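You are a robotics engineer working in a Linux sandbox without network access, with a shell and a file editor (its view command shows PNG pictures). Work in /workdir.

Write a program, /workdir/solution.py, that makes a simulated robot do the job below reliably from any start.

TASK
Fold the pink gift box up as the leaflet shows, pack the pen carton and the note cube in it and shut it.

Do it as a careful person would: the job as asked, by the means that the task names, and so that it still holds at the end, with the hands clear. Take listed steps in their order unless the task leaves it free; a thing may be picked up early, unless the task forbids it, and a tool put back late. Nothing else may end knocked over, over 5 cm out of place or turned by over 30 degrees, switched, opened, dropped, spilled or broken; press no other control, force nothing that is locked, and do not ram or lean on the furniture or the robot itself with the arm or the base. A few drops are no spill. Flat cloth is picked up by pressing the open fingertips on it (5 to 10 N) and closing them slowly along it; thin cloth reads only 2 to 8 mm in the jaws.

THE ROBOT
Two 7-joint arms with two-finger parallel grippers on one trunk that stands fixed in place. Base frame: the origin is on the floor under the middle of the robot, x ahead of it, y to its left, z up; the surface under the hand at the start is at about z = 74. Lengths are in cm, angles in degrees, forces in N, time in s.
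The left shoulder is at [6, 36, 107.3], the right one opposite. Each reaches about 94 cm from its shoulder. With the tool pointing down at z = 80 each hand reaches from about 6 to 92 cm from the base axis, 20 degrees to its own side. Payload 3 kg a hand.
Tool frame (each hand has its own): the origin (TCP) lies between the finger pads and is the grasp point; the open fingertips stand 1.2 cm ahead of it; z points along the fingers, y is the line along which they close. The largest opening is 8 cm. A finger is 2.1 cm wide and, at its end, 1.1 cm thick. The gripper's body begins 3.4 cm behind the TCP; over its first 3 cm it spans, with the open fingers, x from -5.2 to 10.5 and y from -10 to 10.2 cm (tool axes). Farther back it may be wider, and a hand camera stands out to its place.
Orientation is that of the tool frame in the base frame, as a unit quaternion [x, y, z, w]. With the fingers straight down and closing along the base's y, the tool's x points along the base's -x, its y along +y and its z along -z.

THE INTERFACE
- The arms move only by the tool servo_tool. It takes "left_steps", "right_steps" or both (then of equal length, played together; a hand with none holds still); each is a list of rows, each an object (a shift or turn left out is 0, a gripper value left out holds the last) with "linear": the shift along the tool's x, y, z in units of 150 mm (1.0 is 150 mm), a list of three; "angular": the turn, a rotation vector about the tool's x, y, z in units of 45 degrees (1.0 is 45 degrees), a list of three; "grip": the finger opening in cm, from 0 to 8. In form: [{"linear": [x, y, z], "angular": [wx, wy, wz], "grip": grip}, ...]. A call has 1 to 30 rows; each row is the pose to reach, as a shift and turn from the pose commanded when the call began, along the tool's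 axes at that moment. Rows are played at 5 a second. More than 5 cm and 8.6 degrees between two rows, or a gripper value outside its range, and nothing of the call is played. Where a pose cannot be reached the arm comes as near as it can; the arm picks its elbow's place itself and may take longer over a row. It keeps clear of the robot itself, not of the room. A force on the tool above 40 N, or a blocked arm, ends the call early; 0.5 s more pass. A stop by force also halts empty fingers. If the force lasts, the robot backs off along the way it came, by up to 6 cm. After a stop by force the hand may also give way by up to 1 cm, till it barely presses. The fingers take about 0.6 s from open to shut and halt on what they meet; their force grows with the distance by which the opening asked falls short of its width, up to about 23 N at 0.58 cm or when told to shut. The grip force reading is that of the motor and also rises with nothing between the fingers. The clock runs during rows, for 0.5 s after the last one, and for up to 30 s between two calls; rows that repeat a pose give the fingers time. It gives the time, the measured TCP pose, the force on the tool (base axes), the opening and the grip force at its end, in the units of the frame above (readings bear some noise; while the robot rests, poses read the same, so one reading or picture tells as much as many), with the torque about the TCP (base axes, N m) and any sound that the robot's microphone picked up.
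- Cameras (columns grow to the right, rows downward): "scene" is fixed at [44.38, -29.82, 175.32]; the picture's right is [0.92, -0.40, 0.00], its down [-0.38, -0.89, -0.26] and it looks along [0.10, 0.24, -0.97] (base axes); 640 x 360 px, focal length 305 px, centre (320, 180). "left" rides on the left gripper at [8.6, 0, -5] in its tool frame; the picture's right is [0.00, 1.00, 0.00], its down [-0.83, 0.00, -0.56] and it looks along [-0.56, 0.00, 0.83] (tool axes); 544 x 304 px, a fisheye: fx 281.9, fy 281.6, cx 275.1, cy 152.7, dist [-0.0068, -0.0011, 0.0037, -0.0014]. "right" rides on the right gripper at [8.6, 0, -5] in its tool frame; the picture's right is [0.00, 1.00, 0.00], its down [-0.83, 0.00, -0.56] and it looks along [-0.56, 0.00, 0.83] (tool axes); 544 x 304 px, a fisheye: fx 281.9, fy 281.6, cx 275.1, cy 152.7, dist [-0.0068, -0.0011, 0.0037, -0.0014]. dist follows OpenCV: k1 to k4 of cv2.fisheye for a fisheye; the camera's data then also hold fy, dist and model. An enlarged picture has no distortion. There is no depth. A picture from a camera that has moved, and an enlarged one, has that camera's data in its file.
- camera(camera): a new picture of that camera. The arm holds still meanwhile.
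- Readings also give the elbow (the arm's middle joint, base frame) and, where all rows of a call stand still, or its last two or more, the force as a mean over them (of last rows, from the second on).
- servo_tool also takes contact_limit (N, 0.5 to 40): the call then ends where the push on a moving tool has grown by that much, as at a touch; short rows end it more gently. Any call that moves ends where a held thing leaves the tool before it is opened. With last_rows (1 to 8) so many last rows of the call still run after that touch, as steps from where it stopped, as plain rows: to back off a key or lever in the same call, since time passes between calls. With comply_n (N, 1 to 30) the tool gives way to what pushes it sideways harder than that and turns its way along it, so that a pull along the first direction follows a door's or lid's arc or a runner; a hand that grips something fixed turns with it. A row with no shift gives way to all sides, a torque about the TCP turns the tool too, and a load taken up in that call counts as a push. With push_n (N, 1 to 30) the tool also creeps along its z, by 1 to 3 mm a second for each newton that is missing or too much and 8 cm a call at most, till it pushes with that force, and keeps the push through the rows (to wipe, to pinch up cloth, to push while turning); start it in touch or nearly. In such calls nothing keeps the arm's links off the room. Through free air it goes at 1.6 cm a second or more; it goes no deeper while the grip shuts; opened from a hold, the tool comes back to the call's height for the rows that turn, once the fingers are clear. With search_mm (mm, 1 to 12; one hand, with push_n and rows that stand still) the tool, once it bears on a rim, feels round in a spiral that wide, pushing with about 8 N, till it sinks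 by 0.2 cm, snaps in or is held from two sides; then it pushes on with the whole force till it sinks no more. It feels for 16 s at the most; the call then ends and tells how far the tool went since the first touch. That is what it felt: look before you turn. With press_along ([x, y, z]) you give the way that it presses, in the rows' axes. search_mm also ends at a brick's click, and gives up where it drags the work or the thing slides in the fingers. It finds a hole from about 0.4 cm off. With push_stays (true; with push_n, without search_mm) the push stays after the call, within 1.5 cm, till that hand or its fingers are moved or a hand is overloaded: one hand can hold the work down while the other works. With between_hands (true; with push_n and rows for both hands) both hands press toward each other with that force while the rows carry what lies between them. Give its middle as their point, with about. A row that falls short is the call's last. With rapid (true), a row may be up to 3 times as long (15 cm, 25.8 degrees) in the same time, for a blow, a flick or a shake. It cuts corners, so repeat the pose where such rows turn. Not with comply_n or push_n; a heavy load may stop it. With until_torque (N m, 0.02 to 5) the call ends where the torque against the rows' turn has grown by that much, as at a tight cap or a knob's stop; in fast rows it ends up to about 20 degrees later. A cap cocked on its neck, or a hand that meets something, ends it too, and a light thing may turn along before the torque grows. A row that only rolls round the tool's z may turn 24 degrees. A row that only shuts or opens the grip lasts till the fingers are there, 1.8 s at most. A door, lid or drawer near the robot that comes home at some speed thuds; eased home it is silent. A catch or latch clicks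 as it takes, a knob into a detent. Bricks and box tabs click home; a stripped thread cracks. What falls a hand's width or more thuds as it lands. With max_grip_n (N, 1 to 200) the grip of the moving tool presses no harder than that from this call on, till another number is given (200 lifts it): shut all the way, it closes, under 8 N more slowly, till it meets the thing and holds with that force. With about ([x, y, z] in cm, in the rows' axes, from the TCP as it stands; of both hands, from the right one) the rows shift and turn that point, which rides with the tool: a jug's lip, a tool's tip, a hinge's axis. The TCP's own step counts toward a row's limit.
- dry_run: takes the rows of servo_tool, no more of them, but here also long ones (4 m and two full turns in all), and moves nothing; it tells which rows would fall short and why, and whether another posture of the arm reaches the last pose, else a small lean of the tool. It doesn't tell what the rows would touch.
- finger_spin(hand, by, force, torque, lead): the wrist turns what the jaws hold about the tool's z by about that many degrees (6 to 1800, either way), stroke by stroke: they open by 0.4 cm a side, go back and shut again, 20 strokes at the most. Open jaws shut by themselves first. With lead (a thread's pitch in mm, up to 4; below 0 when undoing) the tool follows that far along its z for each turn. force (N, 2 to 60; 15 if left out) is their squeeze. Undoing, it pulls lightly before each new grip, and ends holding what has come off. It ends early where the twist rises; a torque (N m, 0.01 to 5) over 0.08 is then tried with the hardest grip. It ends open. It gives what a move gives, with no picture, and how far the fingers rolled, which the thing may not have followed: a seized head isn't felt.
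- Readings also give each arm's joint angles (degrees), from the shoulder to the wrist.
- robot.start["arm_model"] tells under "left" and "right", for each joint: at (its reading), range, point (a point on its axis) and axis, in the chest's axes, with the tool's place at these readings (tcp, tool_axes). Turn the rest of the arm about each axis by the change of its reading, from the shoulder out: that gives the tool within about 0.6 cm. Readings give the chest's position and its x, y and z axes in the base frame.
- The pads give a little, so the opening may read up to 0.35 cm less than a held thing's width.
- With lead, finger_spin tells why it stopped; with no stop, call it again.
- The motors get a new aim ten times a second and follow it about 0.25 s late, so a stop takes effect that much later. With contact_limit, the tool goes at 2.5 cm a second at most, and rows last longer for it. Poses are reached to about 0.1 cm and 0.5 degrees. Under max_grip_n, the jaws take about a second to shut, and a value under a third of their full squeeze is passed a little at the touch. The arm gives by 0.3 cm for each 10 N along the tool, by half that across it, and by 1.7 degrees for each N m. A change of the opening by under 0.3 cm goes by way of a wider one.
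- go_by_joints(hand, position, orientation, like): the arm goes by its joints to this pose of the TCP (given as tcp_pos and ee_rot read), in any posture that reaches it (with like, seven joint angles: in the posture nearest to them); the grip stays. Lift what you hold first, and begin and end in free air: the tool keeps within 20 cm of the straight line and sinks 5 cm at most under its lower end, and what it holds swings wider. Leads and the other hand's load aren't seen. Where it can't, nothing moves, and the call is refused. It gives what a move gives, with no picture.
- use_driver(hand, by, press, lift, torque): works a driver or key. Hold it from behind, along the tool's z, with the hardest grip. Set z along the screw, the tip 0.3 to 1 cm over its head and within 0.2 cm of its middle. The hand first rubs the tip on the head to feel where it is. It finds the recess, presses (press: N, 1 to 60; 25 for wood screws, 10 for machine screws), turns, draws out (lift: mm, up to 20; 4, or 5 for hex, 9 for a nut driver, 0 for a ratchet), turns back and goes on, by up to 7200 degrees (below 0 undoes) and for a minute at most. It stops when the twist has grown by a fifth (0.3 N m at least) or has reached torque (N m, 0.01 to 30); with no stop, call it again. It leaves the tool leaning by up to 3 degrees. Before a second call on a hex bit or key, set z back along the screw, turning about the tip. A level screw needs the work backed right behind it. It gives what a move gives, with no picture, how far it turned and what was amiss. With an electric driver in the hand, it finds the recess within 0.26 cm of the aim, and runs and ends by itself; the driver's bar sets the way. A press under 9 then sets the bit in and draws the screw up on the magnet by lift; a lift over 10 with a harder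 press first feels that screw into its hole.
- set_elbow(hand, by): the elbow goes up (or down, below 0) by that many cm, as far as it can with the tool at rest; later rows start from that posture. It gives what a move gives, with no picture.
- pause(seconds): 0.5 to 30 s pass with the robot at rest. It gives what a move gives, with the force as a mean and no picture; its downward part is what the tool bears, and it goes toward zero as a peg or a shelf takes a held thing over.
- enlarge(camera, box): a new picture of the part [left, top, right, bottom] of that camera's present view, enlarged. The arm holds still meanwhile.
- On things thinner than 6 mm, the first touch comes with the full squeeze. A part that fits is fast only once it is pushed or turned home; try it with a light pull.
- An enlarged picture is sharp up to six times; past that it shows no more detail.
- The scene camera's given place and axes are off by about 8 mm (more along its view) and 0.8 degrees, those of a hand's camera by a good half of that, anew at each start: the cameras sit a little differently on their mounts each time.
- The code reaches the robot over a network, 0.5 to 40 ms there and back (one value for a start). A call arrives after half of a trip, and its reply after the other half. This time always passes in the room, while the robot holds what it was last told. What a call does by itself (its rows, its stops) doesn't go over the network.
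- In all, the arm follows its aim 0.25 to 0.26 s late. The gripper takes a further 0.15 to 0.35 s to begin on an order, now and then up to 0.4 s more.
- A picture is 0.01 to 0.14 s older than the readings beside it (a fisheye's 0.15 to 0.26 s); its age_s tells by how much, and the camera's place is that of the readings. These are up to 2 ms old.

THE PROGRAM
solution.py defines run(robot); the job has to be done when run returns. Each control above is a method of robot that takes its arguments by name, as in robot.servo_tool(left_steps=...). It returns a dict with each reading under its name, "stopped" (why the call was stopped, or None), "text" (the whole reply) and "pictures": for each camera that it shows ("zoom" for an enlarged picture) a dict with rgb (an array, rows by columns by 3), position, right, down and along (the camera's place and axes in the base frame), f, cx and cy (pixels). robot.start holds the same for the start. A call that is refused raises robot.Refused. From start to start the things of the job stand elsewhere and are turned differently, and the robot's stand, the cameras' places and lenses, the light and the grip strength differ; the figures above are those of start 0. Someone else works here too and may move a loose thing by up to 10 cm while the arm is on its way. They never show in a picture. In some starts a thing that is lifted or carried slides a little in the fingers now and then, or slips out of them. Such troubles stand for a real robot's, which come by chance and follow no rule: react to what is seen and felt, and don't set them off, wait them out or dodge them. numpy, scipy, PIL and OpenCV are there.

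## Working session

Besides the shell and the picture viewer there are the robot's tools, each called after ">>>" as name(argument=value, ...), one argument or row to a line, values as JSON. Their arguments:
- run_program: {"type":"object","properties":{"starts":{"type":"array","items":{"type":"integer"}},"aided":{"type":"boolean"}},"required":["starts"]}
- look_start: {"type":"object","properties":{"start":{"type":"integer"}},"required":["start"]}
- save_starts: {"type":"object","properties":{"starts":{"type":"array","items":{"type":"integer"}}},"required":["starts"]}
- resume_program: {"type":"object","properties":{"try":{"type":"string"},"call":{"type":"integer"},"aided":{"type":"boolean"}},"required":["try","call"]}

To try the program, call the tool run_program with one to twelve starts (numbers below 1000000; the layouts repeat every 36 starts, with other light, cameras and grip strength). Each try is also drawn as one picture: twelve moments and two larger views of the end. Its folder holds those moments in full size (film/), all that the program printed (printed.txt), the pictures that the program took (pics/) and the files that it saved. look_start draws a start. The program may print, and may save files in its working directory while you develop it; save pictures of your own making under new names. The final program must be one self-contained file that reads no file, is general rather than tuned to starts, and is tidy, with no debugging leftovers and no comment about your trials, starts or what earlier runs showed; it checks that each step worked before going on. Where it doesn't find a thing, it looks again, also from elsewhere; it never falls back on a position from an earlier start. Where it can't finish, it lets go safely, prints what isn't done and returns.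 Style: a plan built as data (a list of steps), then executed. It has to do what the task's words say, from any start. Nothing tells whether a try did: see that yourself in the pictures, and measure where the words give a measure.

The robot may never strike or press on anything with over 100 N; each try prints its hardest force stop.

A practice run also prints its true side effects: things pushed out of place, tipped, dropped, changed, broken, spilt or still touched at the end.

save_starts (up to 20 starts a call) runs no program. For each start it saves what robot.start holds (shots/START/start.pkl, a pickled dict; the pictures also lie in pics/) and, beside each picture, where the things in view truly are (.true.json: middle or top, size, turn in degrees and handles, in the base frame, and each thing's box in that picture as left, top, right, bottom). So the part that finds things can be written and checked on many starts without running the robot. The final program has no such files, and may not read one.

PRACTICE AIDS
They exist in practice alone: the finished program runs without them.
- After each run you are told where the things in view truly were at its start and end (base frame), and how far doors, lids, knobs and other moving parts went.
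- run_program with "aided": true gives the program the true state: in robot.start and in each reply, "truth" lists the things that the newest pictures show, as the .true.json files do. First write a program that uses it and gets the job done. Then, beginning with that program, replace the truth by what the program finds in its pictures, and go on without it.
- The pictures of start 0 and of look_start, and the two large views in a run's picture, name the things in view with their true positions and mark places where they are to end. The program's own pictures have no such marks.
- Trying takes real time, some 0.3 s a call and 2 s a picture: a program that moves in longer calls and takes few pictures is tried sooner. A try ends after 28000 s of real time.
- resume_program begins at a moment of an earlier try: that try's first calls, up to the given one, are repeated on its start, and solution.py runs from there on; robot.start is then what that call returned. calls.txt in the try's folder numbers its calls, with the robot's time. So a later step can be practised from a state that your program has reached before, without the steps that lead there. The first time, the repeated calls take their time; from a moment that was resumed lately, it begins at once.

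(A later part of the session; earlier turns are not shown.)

```bash
cd /workdir; cat src/c_arms.py src/d_job.py
```

```text
# ---------------------------------------------------------------- moving

Way = namedtuple("Way", "tip turn grip", defaults=(None, None, None))
Way.__doc__ = "A place for the fingertips, an orientation and an opening; what is left out stays."
STILL = Way()
TIP = np.array([0, 0, 1.2])
DOWN = Rotation.from_quat([0, 1, 0, 0])
SHOULDER = {LEFT: np.array([6.0, 36.0]), RIGHT: np.array([6.0, -36.0])}
EASY_REACH, HAND_LENGTH = 76.5, 22.0
EASY_POSTURE = [10, 10, 0, 125, 0, 40, 10]


def hand_axes(fingers, camera):
    """The orientation with the fingers along one direction and the camera on the side of the other."""
    z = np.array(fingers, float) / np.linalg.norm(fingers)
    y = np.cross(z, camera) / np.linalg.norm(np.cross(z, camera))
    return Rotation.from_matrix(np.stack([np.cross(y, z), y, z], 1))


def upright(u, v):
    return hand_axes((0, 0, -1), (u, v, 0))


def from_side(side, pitch):
    c, s = cos_sin(pitch)
    return hand_axes((-side * c, 0, -s), (0, 0, 1))


def from_front(pitch):
    c, s = cos_sin(pitch)
    return hand_axes((0, c, -s), (0, 1, 0))


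def along_wall(side, angle, lean=0.0):
    """Jaws astride a front wall that stands at this angle, with the camera out to one side."""
    c, s = cos_sin(angle)
    return hand_axes((0, c, -s), (side, 0, 0)) * about("y", -lean)


FACING = upright(0, -1)


def tilt_and_roll(side, turn):
    """An orientation as a tilt from straight down and a roll that lies within the wrist's range."""
    fingers = turn.apply([0, 0, 1])
    axis = np.cross([0, 0, -1], fingers)
    tilt = axis / (np.linalg.norm(axis) + 1e-12) * np.degrees(np.arctan2(np.linalg.norm(axis), -fingers[2]))
    camera = (Rotation.from_rotvec(-tilt, degrees=True) * turn).apply([1, 0, 0])
    return np.array([*tilt[:2], wrapped(np.degrees(np.arctan2(-side * camera[1], -camera[0])) - 55) + 55])


def orientation(side, values):
    return Rotation.from_rotvec([*values[:2], 0], degrees=True) * about("z", side * values[2]) * DOWN


def reaching(side, point):
    """The tilt that keeps the wrist within easy reach while the fingertips are at this point."""
    out = np.asarray(point)[:2] - SHOULDER[side]
    angle = np.arcsin(np.clip((np.linalg.norm(out) - EASY_REACH) / HAND_LENGTH, 0, 0.6))
    return Rotation.from_rotvec(np.array([out[1], -out[0], 0]) / np.linalg.norm(out) * angle)


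class Arms:
    """Turns paths of Ways into rows, and keeps track of what each hand was last told."""

    def __init__(self, robot):
        self.robot, self.reading = robot, robot.start
        self.aim = {side: self.pose(side) for side in SIDES}

    def pose(self, side):
        turn = Rotation.from_quat(self.reading[NAME[side] + "_ee_rot"])
        return Way(np.array(self.reading[NAME[side] + "_tcp_pos"]) + turn.apply(TIP), turn)

    def gap(self, side):
        return self.reading[NAME[side] + "_finger_gap"]

    def force(self, side):
        return np.array(self.reading[NAME[side] + "_contact_force"])

    def shifted(self, side, shift, grip=None):
        return Way(self.aim[side].tip + shift, None, grip)

    def rows(self, side, path, speed):
        tip, turn, _ = self.aim[side]
        rows = []
        for way in path:
            next_tip, next_turn = (tip if way.tip is None else way.tip), (turn if way.turn is None else way.turn)
            start, end = tilt_and_roll(side, turn), tilt_and_roll(side, next_turn)
            swing = np.linalg.norm(end[:2] - start[:2]) * 0.4 + np.linalg.norm(end - start)
            count = max(1, int(np.ceil(max(np.linalg.norm(next_tip - tip) / speed, swing / 8.4) - 1e-6)))
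            rows += [Way(tip + (next_tip - tip) * part, orientation(side, start + (end - start) * part), way.grip)
                     for part in np.arange(1, count + 1) / count]
            tip, turn = next_tip, next_turn
        return rows

    def steps(self, side, rows):
        tip, turn, _ = self.aim[side]
        steps = []
        for row in rows:
            shift = row.tip - row.turn.apply(TIP) - tip + turn.apply(TIP)
            steps.append({"linear": (turn.inv().apply(shift) / 15).tolist(),
                          "angular": ((turn.inv() * row.turn).as_rotvec(degrees=True) / 45).tolist()})
            if row.grip is not None:
                steps[-1]["grip"] = float(np.clip(row.grip, 0, 8))
        return steps

    def together(self, paths, speed=4.5, **options):
        """Play a path for each hand, at most speed cm a row. Tells whether the paths were played to their end."""
        rows = {side: self.rows(side, path, speed) for side, path in paths.items()}
        count = max(map(len, rows.values()))
        rows = {side: own + own[-1:] * (count - len(own)) for side, own in rows.items()}
        for first in range(0, count, 30):
            chunk = {side: own[first:first + 30] for side, own in rows.items()}
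            self.reading = self.robot.servo_tool(
                **{NAME[side] + "_steps": self.steps(side, own) for side, own in chunk.items()}, **options)
            stop = self.reading["stopped"] or ""
            short = "short by" in self.reading["text"] or "as far as the arm can" in self.reading["text"]
            self.aim.update({side: self.pose(side) if stop or short else own[-1] for side, own in chunk.items()})
            require(not short, "a pose is out of the arm's reach")
            require(not stop or "as much as was asked" in stop or "left the tool" in stop, "the hand was blocked")
            if stop:
                return False
        return True

    def move(self, side, *path, speed=4.5, **options):
        return self.together({side: list(path)}, speed, **options)

    def settle(self, paths, speed=4.5):
        """Play paths that end in free air, and go on from where the hands then truly are."""
        self.together({side: [*path, STILL, STILL] for side, path in paths.items()}, speed)
        for side in paths:
            self.aim[side] = Way(self.pose(side).tip, self.aim[side].turn)

    def stage(self, side, *path, speed=4.5):
        self.settle({side: path}, speed)

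    def grip(self, side, opening):
        """Open or shut the jaws and give the opening that they reach."""
        if not self.move(side, *[Way(grip=opening)] * 3):
            self.move(side, *[Way(grip=opening)] * 3)
        return self.gap(side)

    def wait(self, seconds):
        self.reading = self.robot.pause(seconds=seconds)

    def ease(self, side):
        """Give the arm its usual posture again if elbow or wrist have wandered; the hand stays where it is."""
        joints = self.reading[NAME[side] + "_joint angles"]
        if max(abs(joints[2]), abs(joints[4])) > 30:
            tip, turn, _ = self.aim[side]
            self.reading = self.robot.go_by_joints(hand=NAME[side], position=(tip - turn.apply(TIP)).tolist(),
                                                   orientation=turn.as_quat().tolist(), like=EASY_POSTURE)


# ---------------------------------------------------------------- what is known of the scene

ROOM = Place(0.0, 0.0, SQUARE)
OVERHANG = 8.4
HAND_OUTLINES = [dense([(-x0, -y, 0), (x1, -y, 0), (x1, y, 0), (-x0, y, 0)], 3)
                 for x0, x1, y in ((2.5, 2.5, 10.3), (5.5, 11, 2), (5, 5, 5))]


class Job:
    def __init__(self, robot):
        self.robot, self.arms = robot, Arms(robot)
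        self.mounts = {LEFT: np.zeros(6), RIGHT: np.zeros(6), "scene": np.zeros(6)}
        self.box, self.folds, self.anchor = None, {}, None
        self.items = {}
        self.table = self.furniture = None
        self.edge_place = self.flat_place = self.work_place = None

    def at(self, u, v, z, turn=None, grip=None, frame=None):
        """A Way given in the box frame."""
        frame = frame or self.box
        return Way(frame.point((u, v, z)), turn and about("z", frame.yaw) * turn, grip)

    def look(self, camera):
        name = NAME.get(camera, camera)
        return View(self.robot.camera(camera=name)["pictures"][name], self.mounts[camera])

    def look_with_both(self):
        return [self.look(side) for side in SIDES]

    def overview(self, x, y, height, spread, outward):
        """Pictures from both hands, held high on either side of a spot."""
        self.arms.settle({side: [self.at(side * spread - y, x, height, upright(side, 0) if outward else FACING, 8, ROOM)]
                          for side in SIDES})
        return self.look_with_both()

    def locate_blank(self, views):
        place, _, share = fit_box(self.box, {}, {}, views)
        if share < 0.6:
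            score, place = search_blank(views + [self.look("scene")])
            place, _, share = fit_box(place, {}, {}, views)
        require(share > 0.5, "the flat box is not in sight")
        self.box = place


def first_gap(line, coordinates):
    """The coordinate at which a line of map cells first leaves the table."""
    return coordinates[np.argmin(np.append(line[:-1], False))]


def survey(job):
    """Find the blank, the two things and the free part of the table, and calibrate the hand cameras."""
    views = [View(job.robot.start["pictures"][NAME.get(camera, camera)], mount) for camera, mount in job.mounts.items()]
    for x, y in ((38, 0), (50, 12), (50, -12)):
        first = job.overview(x, y, 36, 24, outward=False)
        views += first + [job.look("scene")]
        score, job.box = search_blank(views)
        if score > 0.6:
            break
    require(score > 0.6, "the flat box is not in sight")
    x, y, _ = job.box.point((0, 4, 0))
    second = job.overview(min(x, 62), np.clip(y, -10, 15), 28, 23, outward=True)
    third = job.overview(min(x - 2, 62), np.clip(y, -10, 15), 16, 16, outward=False)
    views += second + third
    job.box = search_blank(second)[1]
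    job.box, share = calibrate(job.box, first + second + third, job.mounts)
    require(share > 0.6, "the flat box does not match its pattern")

    blank = footprint(box_faces(job.box, {}, (0, 0, 200))) > 0
    job.table = table_top(views, blank)
    row, column = np.searchsorted(MAP_X, x), np.searchsorted(MAP_Y, y)
    own = table_top(second, blank)
    front = np.median([first_gap(own[row::-1, c], MAP_X[row::-1]) for c in range(column - 50, column + 50)]) + CELL / 2
    rows = np.flatnonzero((MAP_X > front + 8) & (MAP_X < front + 32))
    left = np.median([first_gap(job.table[r, column:], MAP_Y[column:]) for r in rows])
    right = np.percentile([first_gap(job.table[r, column::-1], MAP_Y[column::-1]) for r in rows], 70)
    middle = min(max(0.0, right + 51), left - 36)
    back = np.percentile([first_gap(job.table[row:, c], MAP_X[row:]) for c in np.flatnonzero(abs(MAP_Y - middle) < 14)], 30)
    job.furniture = ~job.table & (MAP[..., 0] > front + 6) & (MAP[..., 1] < left - 4)
    job.furniture = ndimage.binary_opening(job.furniture, np.ones((5, 5)))
    job.edge_place = Place(front + OVERHANG, middle, SQUARE)
    job.flat_place = Place(max(front + 6, min(47.0, back - 36)), middle, SQUARE)
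    job.work_place = Place(max(front + 7.5, min(50.0, back - 29)), middle, SQUARE)
    for item in ITEMS:
        job.items[item] = find_item(job, item, views)


# ---------------------------------------------------------------- the pen carton and the note cube

def find_item(job, item, views):
    """Search these pictures for the item; failing that, look again from other places."""
    for x, y in ((None, None), (45, -item.hand * 12), (62, -item.hand * 12), (50, item.hand * 8)):
        if x is not None:
            views = job.overview(x, y, 36, 24, outward=False) + [job.look("scene")]
        score, place = search_item(item, views, job.table)
        if score > 0.5:
            return place
    raise Failed(f"the {item.name} is not in sight")


def grasp_turn(job, item, place, roll, lean):
    """Of the ways to straddle the item, the one clear of the furniture and nearest to the given roll."""
    furniture = ndimage.binary_dilation(job.furniture, iterations=4)

    def cost(heading):
        own = tilt_and_roll(item.hand, upright(*cos_sin(heading)))[2]
        body = footprint([Place(place.x, place.y, heading).point(outline) for outline in HAND_OUTLINES])
        return abs(own - roll) + 1000 * (not -80 < own < 200) + 3 * (furniture & (body > 0)).sum()

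    heading = min(place.yaw + np.arange(0, 360, item.period), key=cost)
    return upright(*cos_sin(heading)) * about("y", -lean)


def needed_lean(job, item, place, roll):
    """How far the hand must lean about its closing line to reach the item."""
    turn = grasp_turn(job, item, place, roll, 0)
    out = np.array([place.x, place.y]) - SHOULDER[item.hand]
    share = -turn.apply([1, 0, 0])[:2] @ out / np.linalg.norm(out)
    lacking = max(0.0, np.linalg.norm(out) - EASY_REACH) / HAND_LENGTH
    return np.sign(share) * np.degrees(np.arcsin(min(0.55, lacking / max(abs(share), 0.3))))


def holding(job, item):
    return abs(job.arms.gap(item.hand) - item.size[1] + 0.1) < 0.45


def hover_over(job, item, roll, lean):
    """Bring the open hand over the item, following it if it has been moved."""
    arms, side = job.arms, item.hand
    for _ in range(5):
        place = job.items[item]
        tilt = max(lean, needed_lean(job, item, place, roll), key=abs)
        turn = grasp_turn(job, item, place, roll, tilt)
        above = Way(place.point((0, 0, 1)) - 12 * turn.apply([0, 0, 1]), turn, 8)
        arms.stage(side, Way(np.append(above.tip[:2], max(above.tip[2], arms.aim[side].tip[2])), turn, 8), above)
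        view = job.look(side)
        score, seen = search_item(item, [view], job.table)
        seen, share = fit_item(item, seen, [view])
        if score < 0.5 or share < 0.4:
            job.items[item] = find_item(job, item, [view, job.look("scene")])
            continue
        job.items[item] = seen
        if seen.distance(place) < 2.5 and abs(wrapped(seen.yaw - place.yaw, item.period)) < 15:
            return about("z", wrapped(seen.yaw - place.yaw, item.period)) * turn, tilt
    raise Failed(f"the {item.name} cannot be made out")


def pick_up(job, item, roll, lean=0.0):
    """Grasp the item across its middle and lift it a little. Gives the hand's lean."""
    arms, side = job.arms, item.hand
    for _ in range(4):
        turn, tilt = hover_over(job, item, roll, lean)
        place, depth = job.items[item], item.size[2] - 0.95
        arms.move(side, Way(place.point((0, 0, 4.5)), turn))
        if arms.move(side, Way(place.point((0, 0, depth))), speed=1.5, contact_limit=8):
            arms.grip(side, 0)
            if holding(job, item) and arms.move(side, Way(place.point((0, 0, 4.5))), speed=2) and holding(job, item):
                return tilt
        arms.grip(side, 8)
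        arms.move(side, arms.shifted(side, (0, 0, 10)))
    raise Failed(f"the {item.name} cannot be picked up")


def free_spot(job, item, taken):
    """Where the item can wait, off the taken cells: where it lies, or else the nearest such place."""
    now, work = job.items[item], job.work_place
    room = ndimage.distance_transform_edt(~job.furniture) * CELL
    handy = (room > 11) & (item.hand * (work.y - MAP[..., 1]) > 21)
    handy &= np.linalg.norm(MAP - SHOULDER[item.hand], axis=-1) < EASY_REACH
    outline = block_faces(item.size)[0]
    cell = np.searchsorted(MAP_X, now.x), np.searchsorted(MAP_Y, now.y)
    if handy[cell] and not (taken & (footprint([now.point(outline)]) > 0)).any():
        return now
    barred = ndimage.binary_dilation(taken, iterations=2) | ~ndimage.binary_erosion(job.table, iterations=2)
    spots = []
    for yaw in (0, 90):
        shape = footprint([Place(0, 0, yaw).point(outline)], (-8, -8), (33, 33))
        free = handy & (cv2.dilate(barred.astype(np.uint8), shape) == 0)
        spots += [Place(x, y, yaw) for x, y in MAP[free]]
    require(spots, f"there is no room for the {item.name}")
    return min(spots, key=lambda spot: spot.distance(now) + 0.15 * (spot.x + 20 * (spot.yaw != 0)))


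def taken_cells(job):
    """The cells that the blank and the low-reaching hands will pass over."""
    places = cage_path(job) + [job.work_place]
    faces = [face for place in places for face in box_faces(place, {}, (0, 0, 200))]
    lanes = (abs(MAP[..., 1] - job.work_place.y) < 42) & (MAP[..., 0] < job.work_place.x + 13)
    return ndimage.binary_dilation(footprint(faces) > 0, iterations=4) | lanes


def set_aside(job, item):
    """Move the item out of the way of the folding, unless it already is."""
    arms, side = job.arms, item.hand
    for _ in range(4):
        spot = free_spot(job, item, taken_cells(job))
        if spot is job.items[item]:
            return
        lean = pick_up(job, item, 20)
        turn = grasp_turn(job, item, spot, tilt_and_roll(side, arms.aim[side].turn)[2], lean)
        if arms.move(side, Way(spot.point((0, 0, 4)), turn), speed=3) and holding(job, item):
            arms.move(side, Way(spot.point((0, 0, item.size[2] - 0.9))), speed=1, contact_limit=6)
        arms.grip(side, 8)
        arms.stage(side, arms.shifted(side, (0, 0, 14)))
        view = job.look(side)
        job.items[item] = fit_item(item, find_item(job, item, [view]), [view])[0]
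        if job.items[item].distance(spot) < 1.2:
            return
    raise Failed(f"the {item.name} cannot be set aside")


# ---------------------------------------------------------------- bringing the blank to the table's edge

CAGES = {
    0: {LEFT: (-12.8, 12.65), RIGHT: (12.8, 12.65)},
    51: {LEFT: (-16.5, -7.5), RIGHT: (9.9, 23.6)},
    -51: {LEFT: (-9.9, 23.6), RIGHT: (16.5, -7.5)},
}
BLANK_MIDDLE = np.array([0, 5.0, 0])
SKIM = 0.12


def cage_notches(job):
    """The two notches of the outline for the fingertips, chosen so that the hands stay side by side."""
    turn = wrapped(job.box.yaw - SQUARE)
    return CAGES[0 if abs(turn) < 65 else -51 * np.sign(turn)]


def cage_path(job):
    """The blank's places on its way: to a spot where it can turn, round, and to the edge."""
    def centred(middle, yaw):
        return Place(*(middle - Place(0, 0, yaw).point(BLANK_MIDDLE))[:2], yaw)

    yaws = sweep(SQUARE + wrapped(job.box.yaw - SQUARE), SQUARE, 1.1)
    start, end = job.box.point(BLANK_MIDDLE), job.edge_place.point(BLANK_MIDDLE)
    nearest = min(centred(end, yaw).point((*notch, 0))[0] for yaw in yaws for notch in cage_notches(job).values())
    pivot = end + (max(0.0, job.edge_place.x - OVERHANG + 2 - nearest), 0, 0)

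    def straight(a, b, yaw):
        return [centred(a + (b - a) * part, yaw) for part in sweep(0, 1, 0.36 / (np.linalg.norm(b - a) + 0.01))]

    return straight(start, pivot, yaws[0]) + [centred(pivot, yaw) for yaw in yaws] + straight(pivot, end, SQUARE)


def in_notch(job, side, place, height):
    tip = place.point((*cage_notches(job)[side], height))
    turn = reaching(side, tip) * DOWN
    return Way(tip + (0, 0, 1.08 * abs(turn.as_matrix()[2, :2]).sum()), turn, 0)


def slide_to_edge(job):
    """With a fingertip in each of two notches, turn the blank square and slide its front wall over the edge."""
    arms, target = job.arms, job.edge_place
    for _ in range(8):
        before = job.box
        arms.settle({side: [arms.shifted(side, (0, 0, max(0, TABLE + 14 - arms.aim[side].tip[2]))),
                            in_notch(job, side, before, 14)] for side in SIDES})
        job.locate_blank(job.look_with_both())
        if abs(job.box.x - target.x) < 1 and abs(job.box.y - target.y) < 2 and abs(wrapped(job.box.yaw - SQUARE)) < 3.5:
            return
        if job.box.distance(before) > 2:
            continue
        arms.settle({side: [in_notch(job, side, job.box, 1.2)] for side in SIDES})
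        if arms.together({side: [in_notch(job, side, job.box, SKIM)] for side in SIDES}, 0.3, contact_limit=5):
            path = cage_path(job)
            ways = {side: [in_notch(job, side, place, SKIM) for place in path] for side in SIDES}
            arms.together(ways, contact_limit=22)
            job.box = path[np.argmin([np.linalg.norm(way.tip - arms.aim[LEFT].tip) for way in ways[LEFT]])]
    raise Failed("the flat box cannot be slid to the table's edge")
```

```bash
cd /workdir; cat src/e_fold.py src/z_plan.py dev/tail.py dev/b.sh dev/res.py dev/l.sh
```

```text
# ---------------------------------------------------------------- helpers for folding

def stand_by(job, *sides):
    """Bring hands that are clear of the box to their waiting places beside it."""
    job.arms.settle({side: [job.at(side * 27, -5, 24, FACING, 8)] for side in sides})
    for side in sides:
        job.arms.ease(side)


def measure(job, sides, **doubts):
    """Update the box's place, and the creases that are named, from these hands' pictures."""
    views = [job.look(side) for side in sides]
    place, folds, share = fit_box(job.box, job.folds, doubts, views)
    require(share > 0.3, "the box is not where and as it should be")
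    job.box, job.folds = place, folds


def press(job, side, u, v, turn, opening):
    """Pin the card to the table with both fingertips."""
    arms = job.arms
    touching = CARD + abs(turn.as_matrix()[2]) @ (1.05, opening / 2 + 1.1, 0)
    arms.stage(side, job.at(u, v, 4, turn, opening), job.at(u, v, touching + 1))
    arms.move(side, job.at(u, v, touching - 0.7), STILL, speed=0.4)
    require(arms.force(side)[2] > 10, "the fingertips found nothing to press on")


class Anchor:
    """A hand that holds the box by its front wall."""

    def __init__(self, job, side, u, lean=0.0):
        self.job, self.side, self.u, self.lean = job, side, u, lean

    def way(self, angle, tilt=0.0, lift=0.0, out=2.4, grip=None):
        """The hand on the wall at this angle, with the floor tilted up about its back crease."""
        (c, s), (wall_c, wall_s) = cos_sin(tilt), cos_sin(tilt + angle)
        return self.job.at(self.side * self.u, HALF_DEPTH * (1 - 2 * c) - out * wall_c,
                           CARD / 2 + lift + 2 * HALF_DEPTH * s + out * wall_s,
                           along_wall(self.side, tilt + angle, self.lean), grip)

    def take(self, angle, *approach):
        arms = self.job.arms
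        arms.stage(self.side, *approach, self.way(angle, out=7.8, grip=4))
        arms.move(self.side, self.way(angle), speed=1.5)
        require(0.12 < arms.grip(self.side, 0) < 0.5, "the front wall is not in the fingers")

    def bend(self, start, end, lift=-0.3):
        self.job.arms.move(self.side, *(self.way(angle, lift=lift) for angle in sweep(start, end, 6)), STILL)

    def carry(self, angle, place):
        self.job.arms.move(self.side, self.way(angle, lift=0.1))
        self.job.box = place
        self.job.arms.move(self.side, self.way(angle, lift=0.1), STILL, speed=1.2)

    def let_go(self, angle, opening=4):
        self.job.arms.move(self.side, self.way(angle))
        self.job.arms.grip(self.side, opening)
        self.job.arms.move(self.side, self.way(angle, out=8), speed=2)


# ---------------------------------------------------------------- front and back wall

def under_front_wall(job, angle, pitch, gap=0.0):
    """Fingertips that push the front wall from outside while it stands at this angle."""
    (c, s), (pitch_c, pitch_s) = cos_sin(angle), cos_sin(pitch)
    along, outward = np.array([-c, s]), np.array([-s, -c])
    edge = (-HALF_DEPTH, CARD / 2) + WALL * along + (CARD / 2 + gap) * outward
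    tip = edge + 1.3 * (np.array([pitch_c, -pitch_s]) if angle < pitch else -along) - 1.05 * np.array([pitch_s, pitch_c])
    return job.at(0, *tip, from_front(pitch))


def break_front_crease(job):
    """Lift the overhanging front wall from below while the floor is pinned, then take hold of it."""
    arms = job.arms
    pitch = np.interp(job.box.x, (37, 43), (58, 45))
    pinning = upright(0, 1) * about("y", -20)
    arms.together({
        LEFT: [job.at(-15, 8, 13, upright(-1, 0), 6), job.at(-8, 8, 11, upright(0, 1)), job.at(0, 2, 6, pinning)],
        RIGHT: [job.at(18, 0, 14, upright(1, 0), 3), job.at(14, -13, 12, upright(0.5, 1)),
                job.at(3, -13.6, 6, from_front(pitch))]})
    press(job, LEFT, 0, 0, pinning, 6)
    arms.stage(RIGHT, job.at(0, -13.4, 2), job.at(0, -13.4, -2), speed=2)
    arms.move(RIGHT, under_front_wall(job, 0, pitch, gap=0.3),
              *(under_front_wall(job, angle, pitch - max(0, angle - 45) / 5) for angle in sweep(0, 100, 5)), STILL, STILL,
              *(under_front_wall(job, angle, pitch - 10) for angle in sweep(100, 50, 10)),
              job.at(0, -12.5, 4, from_front(pitch - 3)), speed=2)
    job.folds["front"] = 52
    arms.move(LEFT, arms.shifted(LEFT, (0, 0, 1.5)), job.at(-8, 3, 10, upright(0, 1)), job.at(-18, 0, 18, upright(-1, 0), 8))
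    arms.stage(LEFT, STILL)
    measure(job, [LEFT], front=10)
    angle = max(job.folds["front"], pitch + 4)
    job.anchor = Anchor(job, RIGHT, 7.5)
    job.anchor.take(angle, job.at(4, -13, 10, from_front(62), 4))
    job.anchor.bend(angle, 62, lift=0.1)
    job.anchor.carry(62, job.flat_place)
    job.folds["front"] = 62


def break_back_crease(job):
    """Pin the back wall and swing the floor up by the front wall, so that the lid no longer lies flat."""
    arms, anchor = job.arms, job.anchor
    pinning = upright(0, 1) * about("y", -15)
    arms.move(LEFT, job.at(-12, 8, 11, upright(-1, 1), 3), job.at(-6, 9, 6, pinning))
    press(job, LEFT, -6, 9, pinning, 3)

    def swing(start, end):
        return [anchor.way(62 - 0.18 * tilt, tilt, lift=0.15) for tilt in sweep(start, end, 5)]

    arms.move(RIGHT, *swing(0, 60), *[STILL] * 5, *swing(60, 25))
    arms.move(LEFT, arms.shifted(LEFT, (0, 0, 2)), speed=1)
    arms.move(LEFT, job.at(-10, 8, 16, upright(-1, 1), 8), job.at(-18, 0, 20, upright(-1, 0)))
    arms.stage(RIGHT, *swing(25, 0))
    job.folds["back"] = 21
    measure(job, [LEFT], back=8)
    require(job.folds["back"] > 13, "the back wall has not come up")


def on_front_edge(job, angle, above=0.0):
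    c, s = cos_sin(angle)
    return job.at(-7.5, -HALF_DEPTH - WALL * c - 0.45, WALL * s - 0.15 * c + above, upright(-1, 0), 0)


def set_front_wall(job):
    """Press the front wall far over and hold it, so that it springs back to about upright."""
    arms, anchor = job.arms, job.anchor
    anchor.bend(62, 120, lift=0.15)
    arms.stage(LEFT, on_front_edge(job, 120, 5), on_front_edge(job, 120, 1))
    arms.move(LEFT, on_front_edge(job, 120), STILL, speed=0.4)
    anchor.let_go(120, opening=2.5)
    pinning = along_wall(RIGHT, 90, 12)
    arms.move(RIGHT, job.at(18.5, 0, 10, pinning, 7), speed=2)
    arms.move(LEFT, *(on_front_edge(job, angle) for angle in sweep(120, 143, 4)), STILL)
    press(job, RIGHT, 18.5, 1, pinning, 7)
    arms.wait(14)
    arms.move(LEFT, *(on_front_edge(job, angle) for angle in sweep(143, 84, 6)), on_front_edge(job, 84, 5))
    job.folds["front"] = 82


def behind_flap(job, angle, gap=0.0):
    """Fingertips behind the far edge of the blank while back wall and lid stand at this angle."""
    c, s = cos_sin(angle)
    length = np.interp(angle, (80, 100), (21.85, 20.25))
    way = job.at(-3, HALF_DEPTH + length * c + 1.2 + gap, 20.25 * s + np.interp(angle, (45, 55), (-1.05, 0.15)), FACING, 0)
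    return way._replace(turn=reaching(LEFT, way.tip) * way.turn)


def set_back_wall(job):
    """Push lid and back wall far over and hold them, while the other hand still pins the blank."""
    arms = job.arms
    start = behind_flap(job, job.folds["back"] - 3, gap=1.2)
    arms.move(LEFT, job.at(-10, 10, 18, upright(-1, -1)), start._replace(tip=start.tip + (0, 0, 9)))
    arms.stage(LEFT, start)
    arms.move(LEFT, *(behind_flap(job, angle) for angle in (*sweep(job.folds["back"] - 3, 130, 5), *sweep(133, 148, 3))))
    arms.wait(12)
    arms.move(LEFT, *(behind_flap(job, angle) for angle in sweep(145, 70, 5)), job.at(-3, 17, 25), job.at(-27, 14, 25))
    arms.move(RIGHT, arms.shifted(RIGHT, (0, 0, 3)), job.at(24, -4, 16, upright(1, 0)))
    job.folds["back"] = 76
    stand_by(job, LEFT, RIGHT)
    measure(job, SIDES, front=8, back=8, lid=5)
    require(job.folds["front"] > 68 and job.folds["back"] > 66, "front and back wall do not stand")


def hold_box(job, side, u, lean):
    """Take the front wall with this hand, stand it upright and bring the box square to its working place."""
    job.anchor = anchor = Anchor(job, side, u, lean)
    angle = job.folds["front"]
    anchor.take(angle, job.at(side * 22, -12, 20, upright(side, 0), 4), job.at(side * u, -12, 14))
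    anchor.bend(angle, 88, lift=0.1)
    anchor.carry(88, job.work_place)
    anchor.bend(88, 88)
    job.folds["front"] = 88
    measure(job, [-side], back=5, lid=5)


def release_box(job):
    side = job.anchor.side
    job.anchor.let_go(88)
    job.arms.move(side, job.at(side * job.anchor.u, -13, 14, upright(side, 0)), job.at(side * 22, -12, 20))


def measure_afresh(job):
    """With both hands back at their waiting places, see where the box now is."""
    stand_by(job, LEFT, RIGHT)
    measure(job, SIDES, front=3, back=3, lid=8)


# ---------------------------------------------------------------- the sides

def at_ear(job, side, end, angle, wall, opening):
    """One finger outside an ear that stands at this angle. end is -1 for the front ear, 1 for the back ear."""
    (wall_c, wall_s), (c, s) = cos_sin(wall), cos_sin(angle)
    along, inward = np.array([0, end * wall_c, wall_s]), np.array([0, -end * wall_s, wall_c])
    out = np.array([side, 0, 0])
    u, v, z = (side * 9.49, end * HALF_DEPTH, CARD / 2) + 1.7 * along + (3.7 * c + 0.15 * s) * out + (3.7 * s - 0.15 * c) * inward
    return job.at(u + side * 0.6, v - end * opening / 2, max(1.7, z - 0.7), from_side(side, 35), opening)


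def fold_ears(job, side):
    """Turn the front ear and the back ear in, first one by one and then both together."""
    arms, back = job.arms, job.folds["back"]

    def outside(way, out, up=0.0):
        return way._replace(tip=job.box.point(job.box.local(way.tip) + (side * out, 0, up)))

    start = at_ear(job, side, -1, -25, 88, 3)
    arms.move(side, job.at(side * 27, -7, 18, from_side(side, 60), 3), outside(start, 6, 8))
    arms.stage(side, outside(start, 4))
    arms.move(side, start, *(at_ear(job, side, -1, angle, 88, 3) for angle in sweep(-20, 70, 10)), *[STILL] * 4)
    start = at_ear(job, side, 1, -25, back, 7)
    arms.move(side, job.at(side * 17, -1, 2), job.at(side * 17, 1, 2, grip=7), outside(start, 4), start, speed=3)
    arms.move(side, *(at_ear(job, side, 1, angle, back, np.interp(angle, (0, 50), (7, 2))) for angle in sweep(-20, 80, 10)),
              *[STILL] * 3)
    arms.move(side, job.at(side * 16.5, 1, 2), job.at(side * 16.5, 0.2, 2, grip=8), *[STILL] * 3, speed=3)
    deepest = 8.7 if back < 82 else 9.6
    arms.move(side, *(job.at(side * u, 0.2, 1.8, grip=np.interp(u, (10.3, 13), (5.4, 8))) for u in sweep(14, deepest, 0.7)), STILL)
    arms.wait(4)
    arms.move(side, job.at(side * 16, 0, 2.5, grip=4.4), job.at(side * 25, -3.6, 4, from_side(side, 45), 0), speed=2)
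    job.folds.update({("front ear", side): 60, ("back ear", side): 55})


def press_ears_home(job, side):
    """Bend both ears much further, for a side whose walls can no longer give way to the rising side wall."""
    arms, turn = job.arms, from_front(75) * about("z", 180)
    arms.move(side, job.at(side * 28, -3, 12, from_side(side, 70)), job.at(side * 26, -2, 12, turn))
    for v, deepest in ((-2.35, 7.6), (1.9, 7.2)):
        arms.stage(side, job.at(side * 15, v, 2.6))
        arms.move(side, job.at(side * 11, v, 2.4), speed=2)
        arms.move(side, job.at(side * deepest, v, 2.4), speed=0.4, contact_limit=7)
        arms.wait(4)
        arms.move(side, job.at(side * 15, v, 2.6), speed=2)
    arms.move(side, job.at(side * 26, -2, 12), job.at(side * 28, -3, 12, from_side(side, 70)),
              job.at(side * 25, -3.6, 4, from_side(side, 45)))
    job.folds.update({("front ear", side): 75, ("back ear", side): 75})


def under_side_wall(job, side, angle):
    """Fingertips that push the end of the side flap from outside while it stands at this angle."""
    (c, s), half = cos_sin(angle), np.sqrt(0.5)
    along = np.array([c, s])
    edge = (HALF_WIDTH, CARD / 2) + 11.6 * along + CARD / 2 * np.array([s, -c])
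    u, z = edge - 1.5 * (np.array([half, half]) if angle < 45 else along) + 1.05 * np.array([half, -half])
    return job.at(side * u, -3.3, max(z, 1.1), from_side(side, 45))


def raise_side(job, side, wall):
    """Tip the box to get a finger under the side flap, set the box down and swing the flap up.

    wall is the angle at which the front wall is held meanwhile.
    """
    arms, anchor = job.arms, job.anchor
    anchor.bend(88, wall, lift=0)
    tipping = [anchor.way(wall - min(4, 85 - wall) * tilt / 20, tilt) for tilt in sweep(0, 20, 5)]
    arms.move(-side, *tipping)
    arms.stage(side, job.at(side * 24.5, -3.5, 4), job.at(side * 24, -3.5, 1.1), speed=2)
    arms.move(side, job.at(side * 21.1, -3.5, 1.1), speed=1)
    arms.move(-side, *tipping[::-1], anchor.way(wall, lift=-0.25), STILL)
    arms.move(side, *(under_side_wall(job, side, angle) for angle in sweep(16, 88, 4)), *[STILL] * 3,
              *(under_side_wall(job, side, angle) for angle in sweep(80, 40, 10)), job.at(side * 24, -3, 9))
    job.folds["outer", side] = 45


def over_side(job, side, pad, z, opening=4.6):
    """Jaws across the side wall, with the inner finger's pad at this distance from the middle."""
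    return job.at(side * (pad + opening / 2), -1, z, FACING, opening)


def fold_inner_wall(job, side, wall):
    """Bring the side flap upright with the inner finger and bend its upper half over into the box."""
    arms = job.arms
    rising = [over_side(job, side, HALF_WIDTH + 1.25 + 11.5 * c, 11.5 * s - 1.15) for c, s in map(cos_sin, sweep(25, 85, 5))]
    arms.move(side, job.at(side * 28, -2, 12, from_side(side, 75), 4.6))
    arms.stage(side, job.at(side * 27, -1, 11, FACING))
    arms.move(side, *rising)
    job.anchor.bend(wall, 88)
    arms.move(side, *(over_side(job, side, *spot) for spot in ((10.85, 10.3), (9.3, 10), (7.9, 9.1), (7, 7.8), (6.7, 6.8))),
              speed=0.6)


def steady_lid(job, side):
    """Let go of the front wall and push lid and back wall upright, so that the back ear lies low."""
    arms = job.arms
    job.anchor.let_go(88)
    arms.move(side, job.at(side * 8, -4, 26, upright(side, 0), 0), job.at(side * 6.5, 18, 26))
    arms.stage(side, job.at(side * 6.5, 18, 18))
    arms.move(side, job.at(side * 6.5, 12, 19.5), job.at(side * 6.5, 6.6, 20), STILL, speed=1)


def lock_side(job, side):
    """Push the inner wall down and pinch the double wall low, till its tabs click into the floor."""
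    arms = job.arms
    down = [over_side(job, side, *spot) for spot in ((6.4, 5.6), (6.3, 4.8), (6.3, 4), (6.4, 2.6))]
    require(arms.move(side, *down, speed=0.4, contact_limit=15), "the inner wall does not go down")
    arms.move(side, *(over_side(job, side, 10.5 - opening, 2.6, opening) for opening in (4, 3.5, 3, 3, 3)))
    arms.move(side, over_side(job, side, 7.4, 1.1, 3), speed=0.3, contact_limit=10)
    arms.move(side, *[job.at(side * 9.3, -1, 1.1, grip=0)] * 12)
    require(0.7 < arms.gap(side) < 1.0, "the side wall does not close")
    arms.move(side, *[job.at(side * 9.4, -1, 1.1, grip=3)] * 5)
    arms.move(side, job.at(side * 9.4, -1, 8), job.at(side * 24, -5, 14), speed=2)
    job.folds.update({(name, side): angle for name, angle in
                      (("front ear", 89), ("back ear", 89), ("outer", 90), ("rim", 80), ("inner", 100))})
    job.folds.update(front=87, back=87)


def leave_lid(job, side):
    job.arms.move(side, job.at(side * 6.5, 11, 20), job.at(side * 6.5, 11, 26), job.at(side * 27, 4, 26), speed=3)


# ---------------------------------------------------------------- the plan

PLAN = [
    ("look over the table", survey),
    ("set the pen carton aside", set_aside, PEN),
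    ("set the note cube aside", set_aside, CUBE),
    ("slide the flat box to the table's edge", slide_to_edge),
    ("lift the front wall", break_front_crease),
    ("bend the back crease", break_back_crease),
    ("stand the front wall up", set_front_wall),
    ("stand the back wall up", set_back_wall),
    ("hold the box with the right hand", hold_box, RIGHT, 7, 12),
    ("fold the left ears in", fold_ears, LEFT),
    ("raise the left side", raise_side, LEFT, 73),
    ("fold the left inner wall over", fold_inner_wall, LEFT, 73),
    ("hold the back wall upright", steady_lid, RIGHT),
    ("lock the left side", lock_side, LEFT),
    ("let go of the back wall", leave_lid, RIGHT),
    ("look at the box", measure_afresh),
    ("hold the box with the left hand", hold_box, LEFT, 7, 12),
    ("fold the right ears in", fold_ears, RIGHT),
    ("press the right ears home", press_ears_home, RIGHT),
    ("raise the right side", raise_side, RIGHT, 85),
    ("fold the right inner wall over", fold_inner_wall, RIGHT, 85),
    ("lock the right side", lock_side, RIGHT),
]


def run(robot):
    job = Job(robot)
    for number, (title, step, *details) in enumerate(PLAN):
        try:
            step(job, *details)
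        except (Failed, robot.Refused) as trouble:
            print(f"Could not {title}: {trouble}.")
            print("Not done:", "; ".join(entry[0] for entry in PLAN[number:]))
            return
    print("The box is folded, packed and shut.")

# ======== DEV TAIL
import pickle,traceback,time as _t
np.set_printoptions(precision=2,suppress=True,linewidth=220)
def log(*a): print(*a,file=open('log.txt','a'))
class Spy:
    def __init__(s,r,n0=0): s.r=r; s.start=r.start; s.Refused=r.Refused; s.n=n0; s.T={}; s.seen=[]; s.job=None; s.note(r.start); s.verbose=True; s.t=0
    def note(s,r):
        t=r.get('truth')
        if t:
            if isinstance(t,dict): t=t.get('things',[])
            s.seen=[]
            for x in t:
                n=x['name'].replace('pink gift box ','').replace('pink gift box','box'); s.T[n]=x; s.seen.append(n)
    def __getattr__(s,name):
        f=getattr(s.r,name)
        def call(**k):
            r=f(**k); s.n+=1; s.note(r); s.t=r.get('time_s',s.t)
            if name in('servo_tool','go_by_joints','set_elbow'):
                msg=[l[:150] for l in r['text'].split('\n') if not l.startswith(('time_s','left_','right_','chest','left joints','right joints','stops so far'))]
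                msg=['TOUCH' if 'as much as was asked' in m else m for m in msg]
                B=s.job.box or ROOM; o=[]
                for h in ('left','right'):
                    if h+'_steps' in k or k.get('hand')==h:
                        R=Rotation.from_quat(r[h+'_ee_rot']); F=about('z',-B.yaw).apply(r[h+'_contact_force'])
                        o.append(f"{h[0]}{B.local(np.array(r[h+'_tcp_pos'])+R.apply(TIP)).round(1)}"+(f" F{F.round()}" if np.linalg.norm(F)>2.5 else '')+f" g{r[h+'_finger_gap']}"+(f" J{np.round(r[h+'_joint angles']).astype(int)}" if msg and msg!=['TOUCH'] else ''))
                log('!' if msg and msg!=['TOUCH'] else ' ',f'#{s.n}',*o,*msg,s.angles())
            return r
        return call
    def angles(s,full=False):
        A={''.join(w[0] for w in n.split()):round(s.T[n]['now']) for n in sorted(s.seen) if 'now' in s.T[n]}
        old=s.__dict__.setdefault('old',{}); d={k:v for k,v in A.items() if abs(v-old.get(k,0))>(-1 if full and v else 1)}; old.update(d)
        b=s.T.get('box'); bb=b and (b['centre'][0],b['centre'][1],b['yaw'],b['tilt']); out=''
        if bb and (full or np.abs(np.subtract(bb,s.__dict__.get('ob',(0,0,0,0)))).max()>.25): s.ob=bb; out='box%s '%(bb,)
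        return out+' '.join(f'{k}={v}' for k,v in d.items())
def _wrap(name,show):
    f=globals()[name]
    def g(*a,**k):
        r=f(*a,**k); log('   ',name,show(a,r)); return r
    globals()[name]=g
def _err(p,n,per=360):
    t=SPY.T.get(n)
    return np.array(p).round(1) if not t else f"{np.array(p).round(1)} err {np.array([p.x-t['centre'][0],p.y-t['centre'][1],wrapped(p.yaw-t['yaw'],per)]).round(1)}"
_wrap('fit_box',lambda a,r:f"{_err(r[0],'box')} share {r[2]:.2f} { {k:round(r[1][k]) for k in a[2]} }")
_wrap('calibrate',lambda a,r:f"{_err(r[0],'box')} share {r[1]:.2f} {a[2][LEFT]} {a[2][RIGHT]}")
_wrap('fit_item',lambda a,r:f"{_err(r[0],a[0].name,a[0].period)} share {r[1]:.2f}")
_wrap('search_item',lambda a,r:f"{a[0].name} {_err(r[1],a[0].name,a[0].period)} score {r[0]:.2f}")
def dev(robot,first=0,last=None,state=None,n0=0,plan=None,peek=True):
    global SPY
    SPY=Spy(robot,n0); job=SPY.job=Job(SPY)
    if state:
        import base64,zlib
        S=pickle.loads(zlib.decompress(base64.b64decode(state)))
        for k in ('box','edge_place','flat_place','work_place'): S[k]=Place(*S[k])
        S['items']={it:Place(*S['items'][it.name]) for it in ITEMS}
        job.arms.aim={s:Way(p,Rotation.from_quat(q)) for s,(p,q) in S.pop('aim').items()}
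        S['anchor']=S['anchor'] and Anchor(job,*S['anchor']); job.__dict__.update(S)
    for number,(title,step,*d) in list(enumerate(plan or PLAN))[first:last]:
        if job.table is not None:
            S={k:v for k,v in job.__dict__.items() if k not in('robot','arms')}
            for k in ('box','edge_place','flat_place','work_place'): S[k]=tuple(S[k])
            S['items']={it.name:tuple(p) for it,p in job.items.items()}; S['aim']={s:(w.tip,w.turn.as_quat()) for s,w in job.arms.aim.items()}
            S['anchor']=job.anchor and (job.anchor.side,job.anchor.u,job.anchor.lean)
            pickle.dump(S,open(f'state_{number}_{SPY.n}.pkl','wb'))
        n=SPY.n
        if peek and number>4: SPY.camera(camera='scene')
        log(f'== {number} {title} after call {n} t={SPY.t}',SPY.angles(True))
        try: step(job,*d)
        except Exception as e:
            log('FAILED',number,title,repr(e),traceback.format_exc()[-700:] if not isinstance(e,Failed) else ''); print('FAILED',title,e); break
        if step is survey: log('   places',np.array([job.edge_place,job.flat_place,job.work_place])[:,:2].round(1).tolist())
    else:
        if peek: SPY.camera(camera='scene')
        log('== END',SPY.n,SPY.t,SPY.angles(True))
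    return job
#!/bin/bash
# build solution.py = src/* + dev tail + stdin ; "final" = no tail
cd /workdir
if [ "$1" = final ]; then cat src/*.py > solution.py; else cat src/*.py dev/tail.py - > solution.py; fi
python3 -m py_compile solution.py
import sys,glob,base64,zlib,subprocess
# usage: res.py <try> <step number in that try> [last] [step number now]
t,k=sys.argv[1],int(sys.argv[2]); last=sys.argv[3] if len(sys.argv)>3 else 'None'; now=sys.argv[4] if len(sys.argv)>4 else k
f=sorted(glob.glob(f'/workdir/runs/{t}/state_{k}_*.pkl'))[0]; n=int(f.split('_')[-1][:-4])
S=base64.b64encode(zlib.compress(open(f,'rb').read())).decode()
subprocess.run(['/workdir/dev/b.sh'],input=f"def run(robot): dev(robot,{now},{last},'{S}',{n})\n",text=True); print('resume',t,'call',n)
#!/bin/bash
# l.sh N [v]: logs of the last N tries (v = every call)
cd /workdir; for d in $(ls -d runs/* | tail -${1:-1}); do echo $d; if [ "$2" = v ]; then cut -c1-${3:-170} $d/log.txt; else grep -v -E '^  #|search_item' $d/log.txt | cut -c1-${3:-190}; fi; done
```

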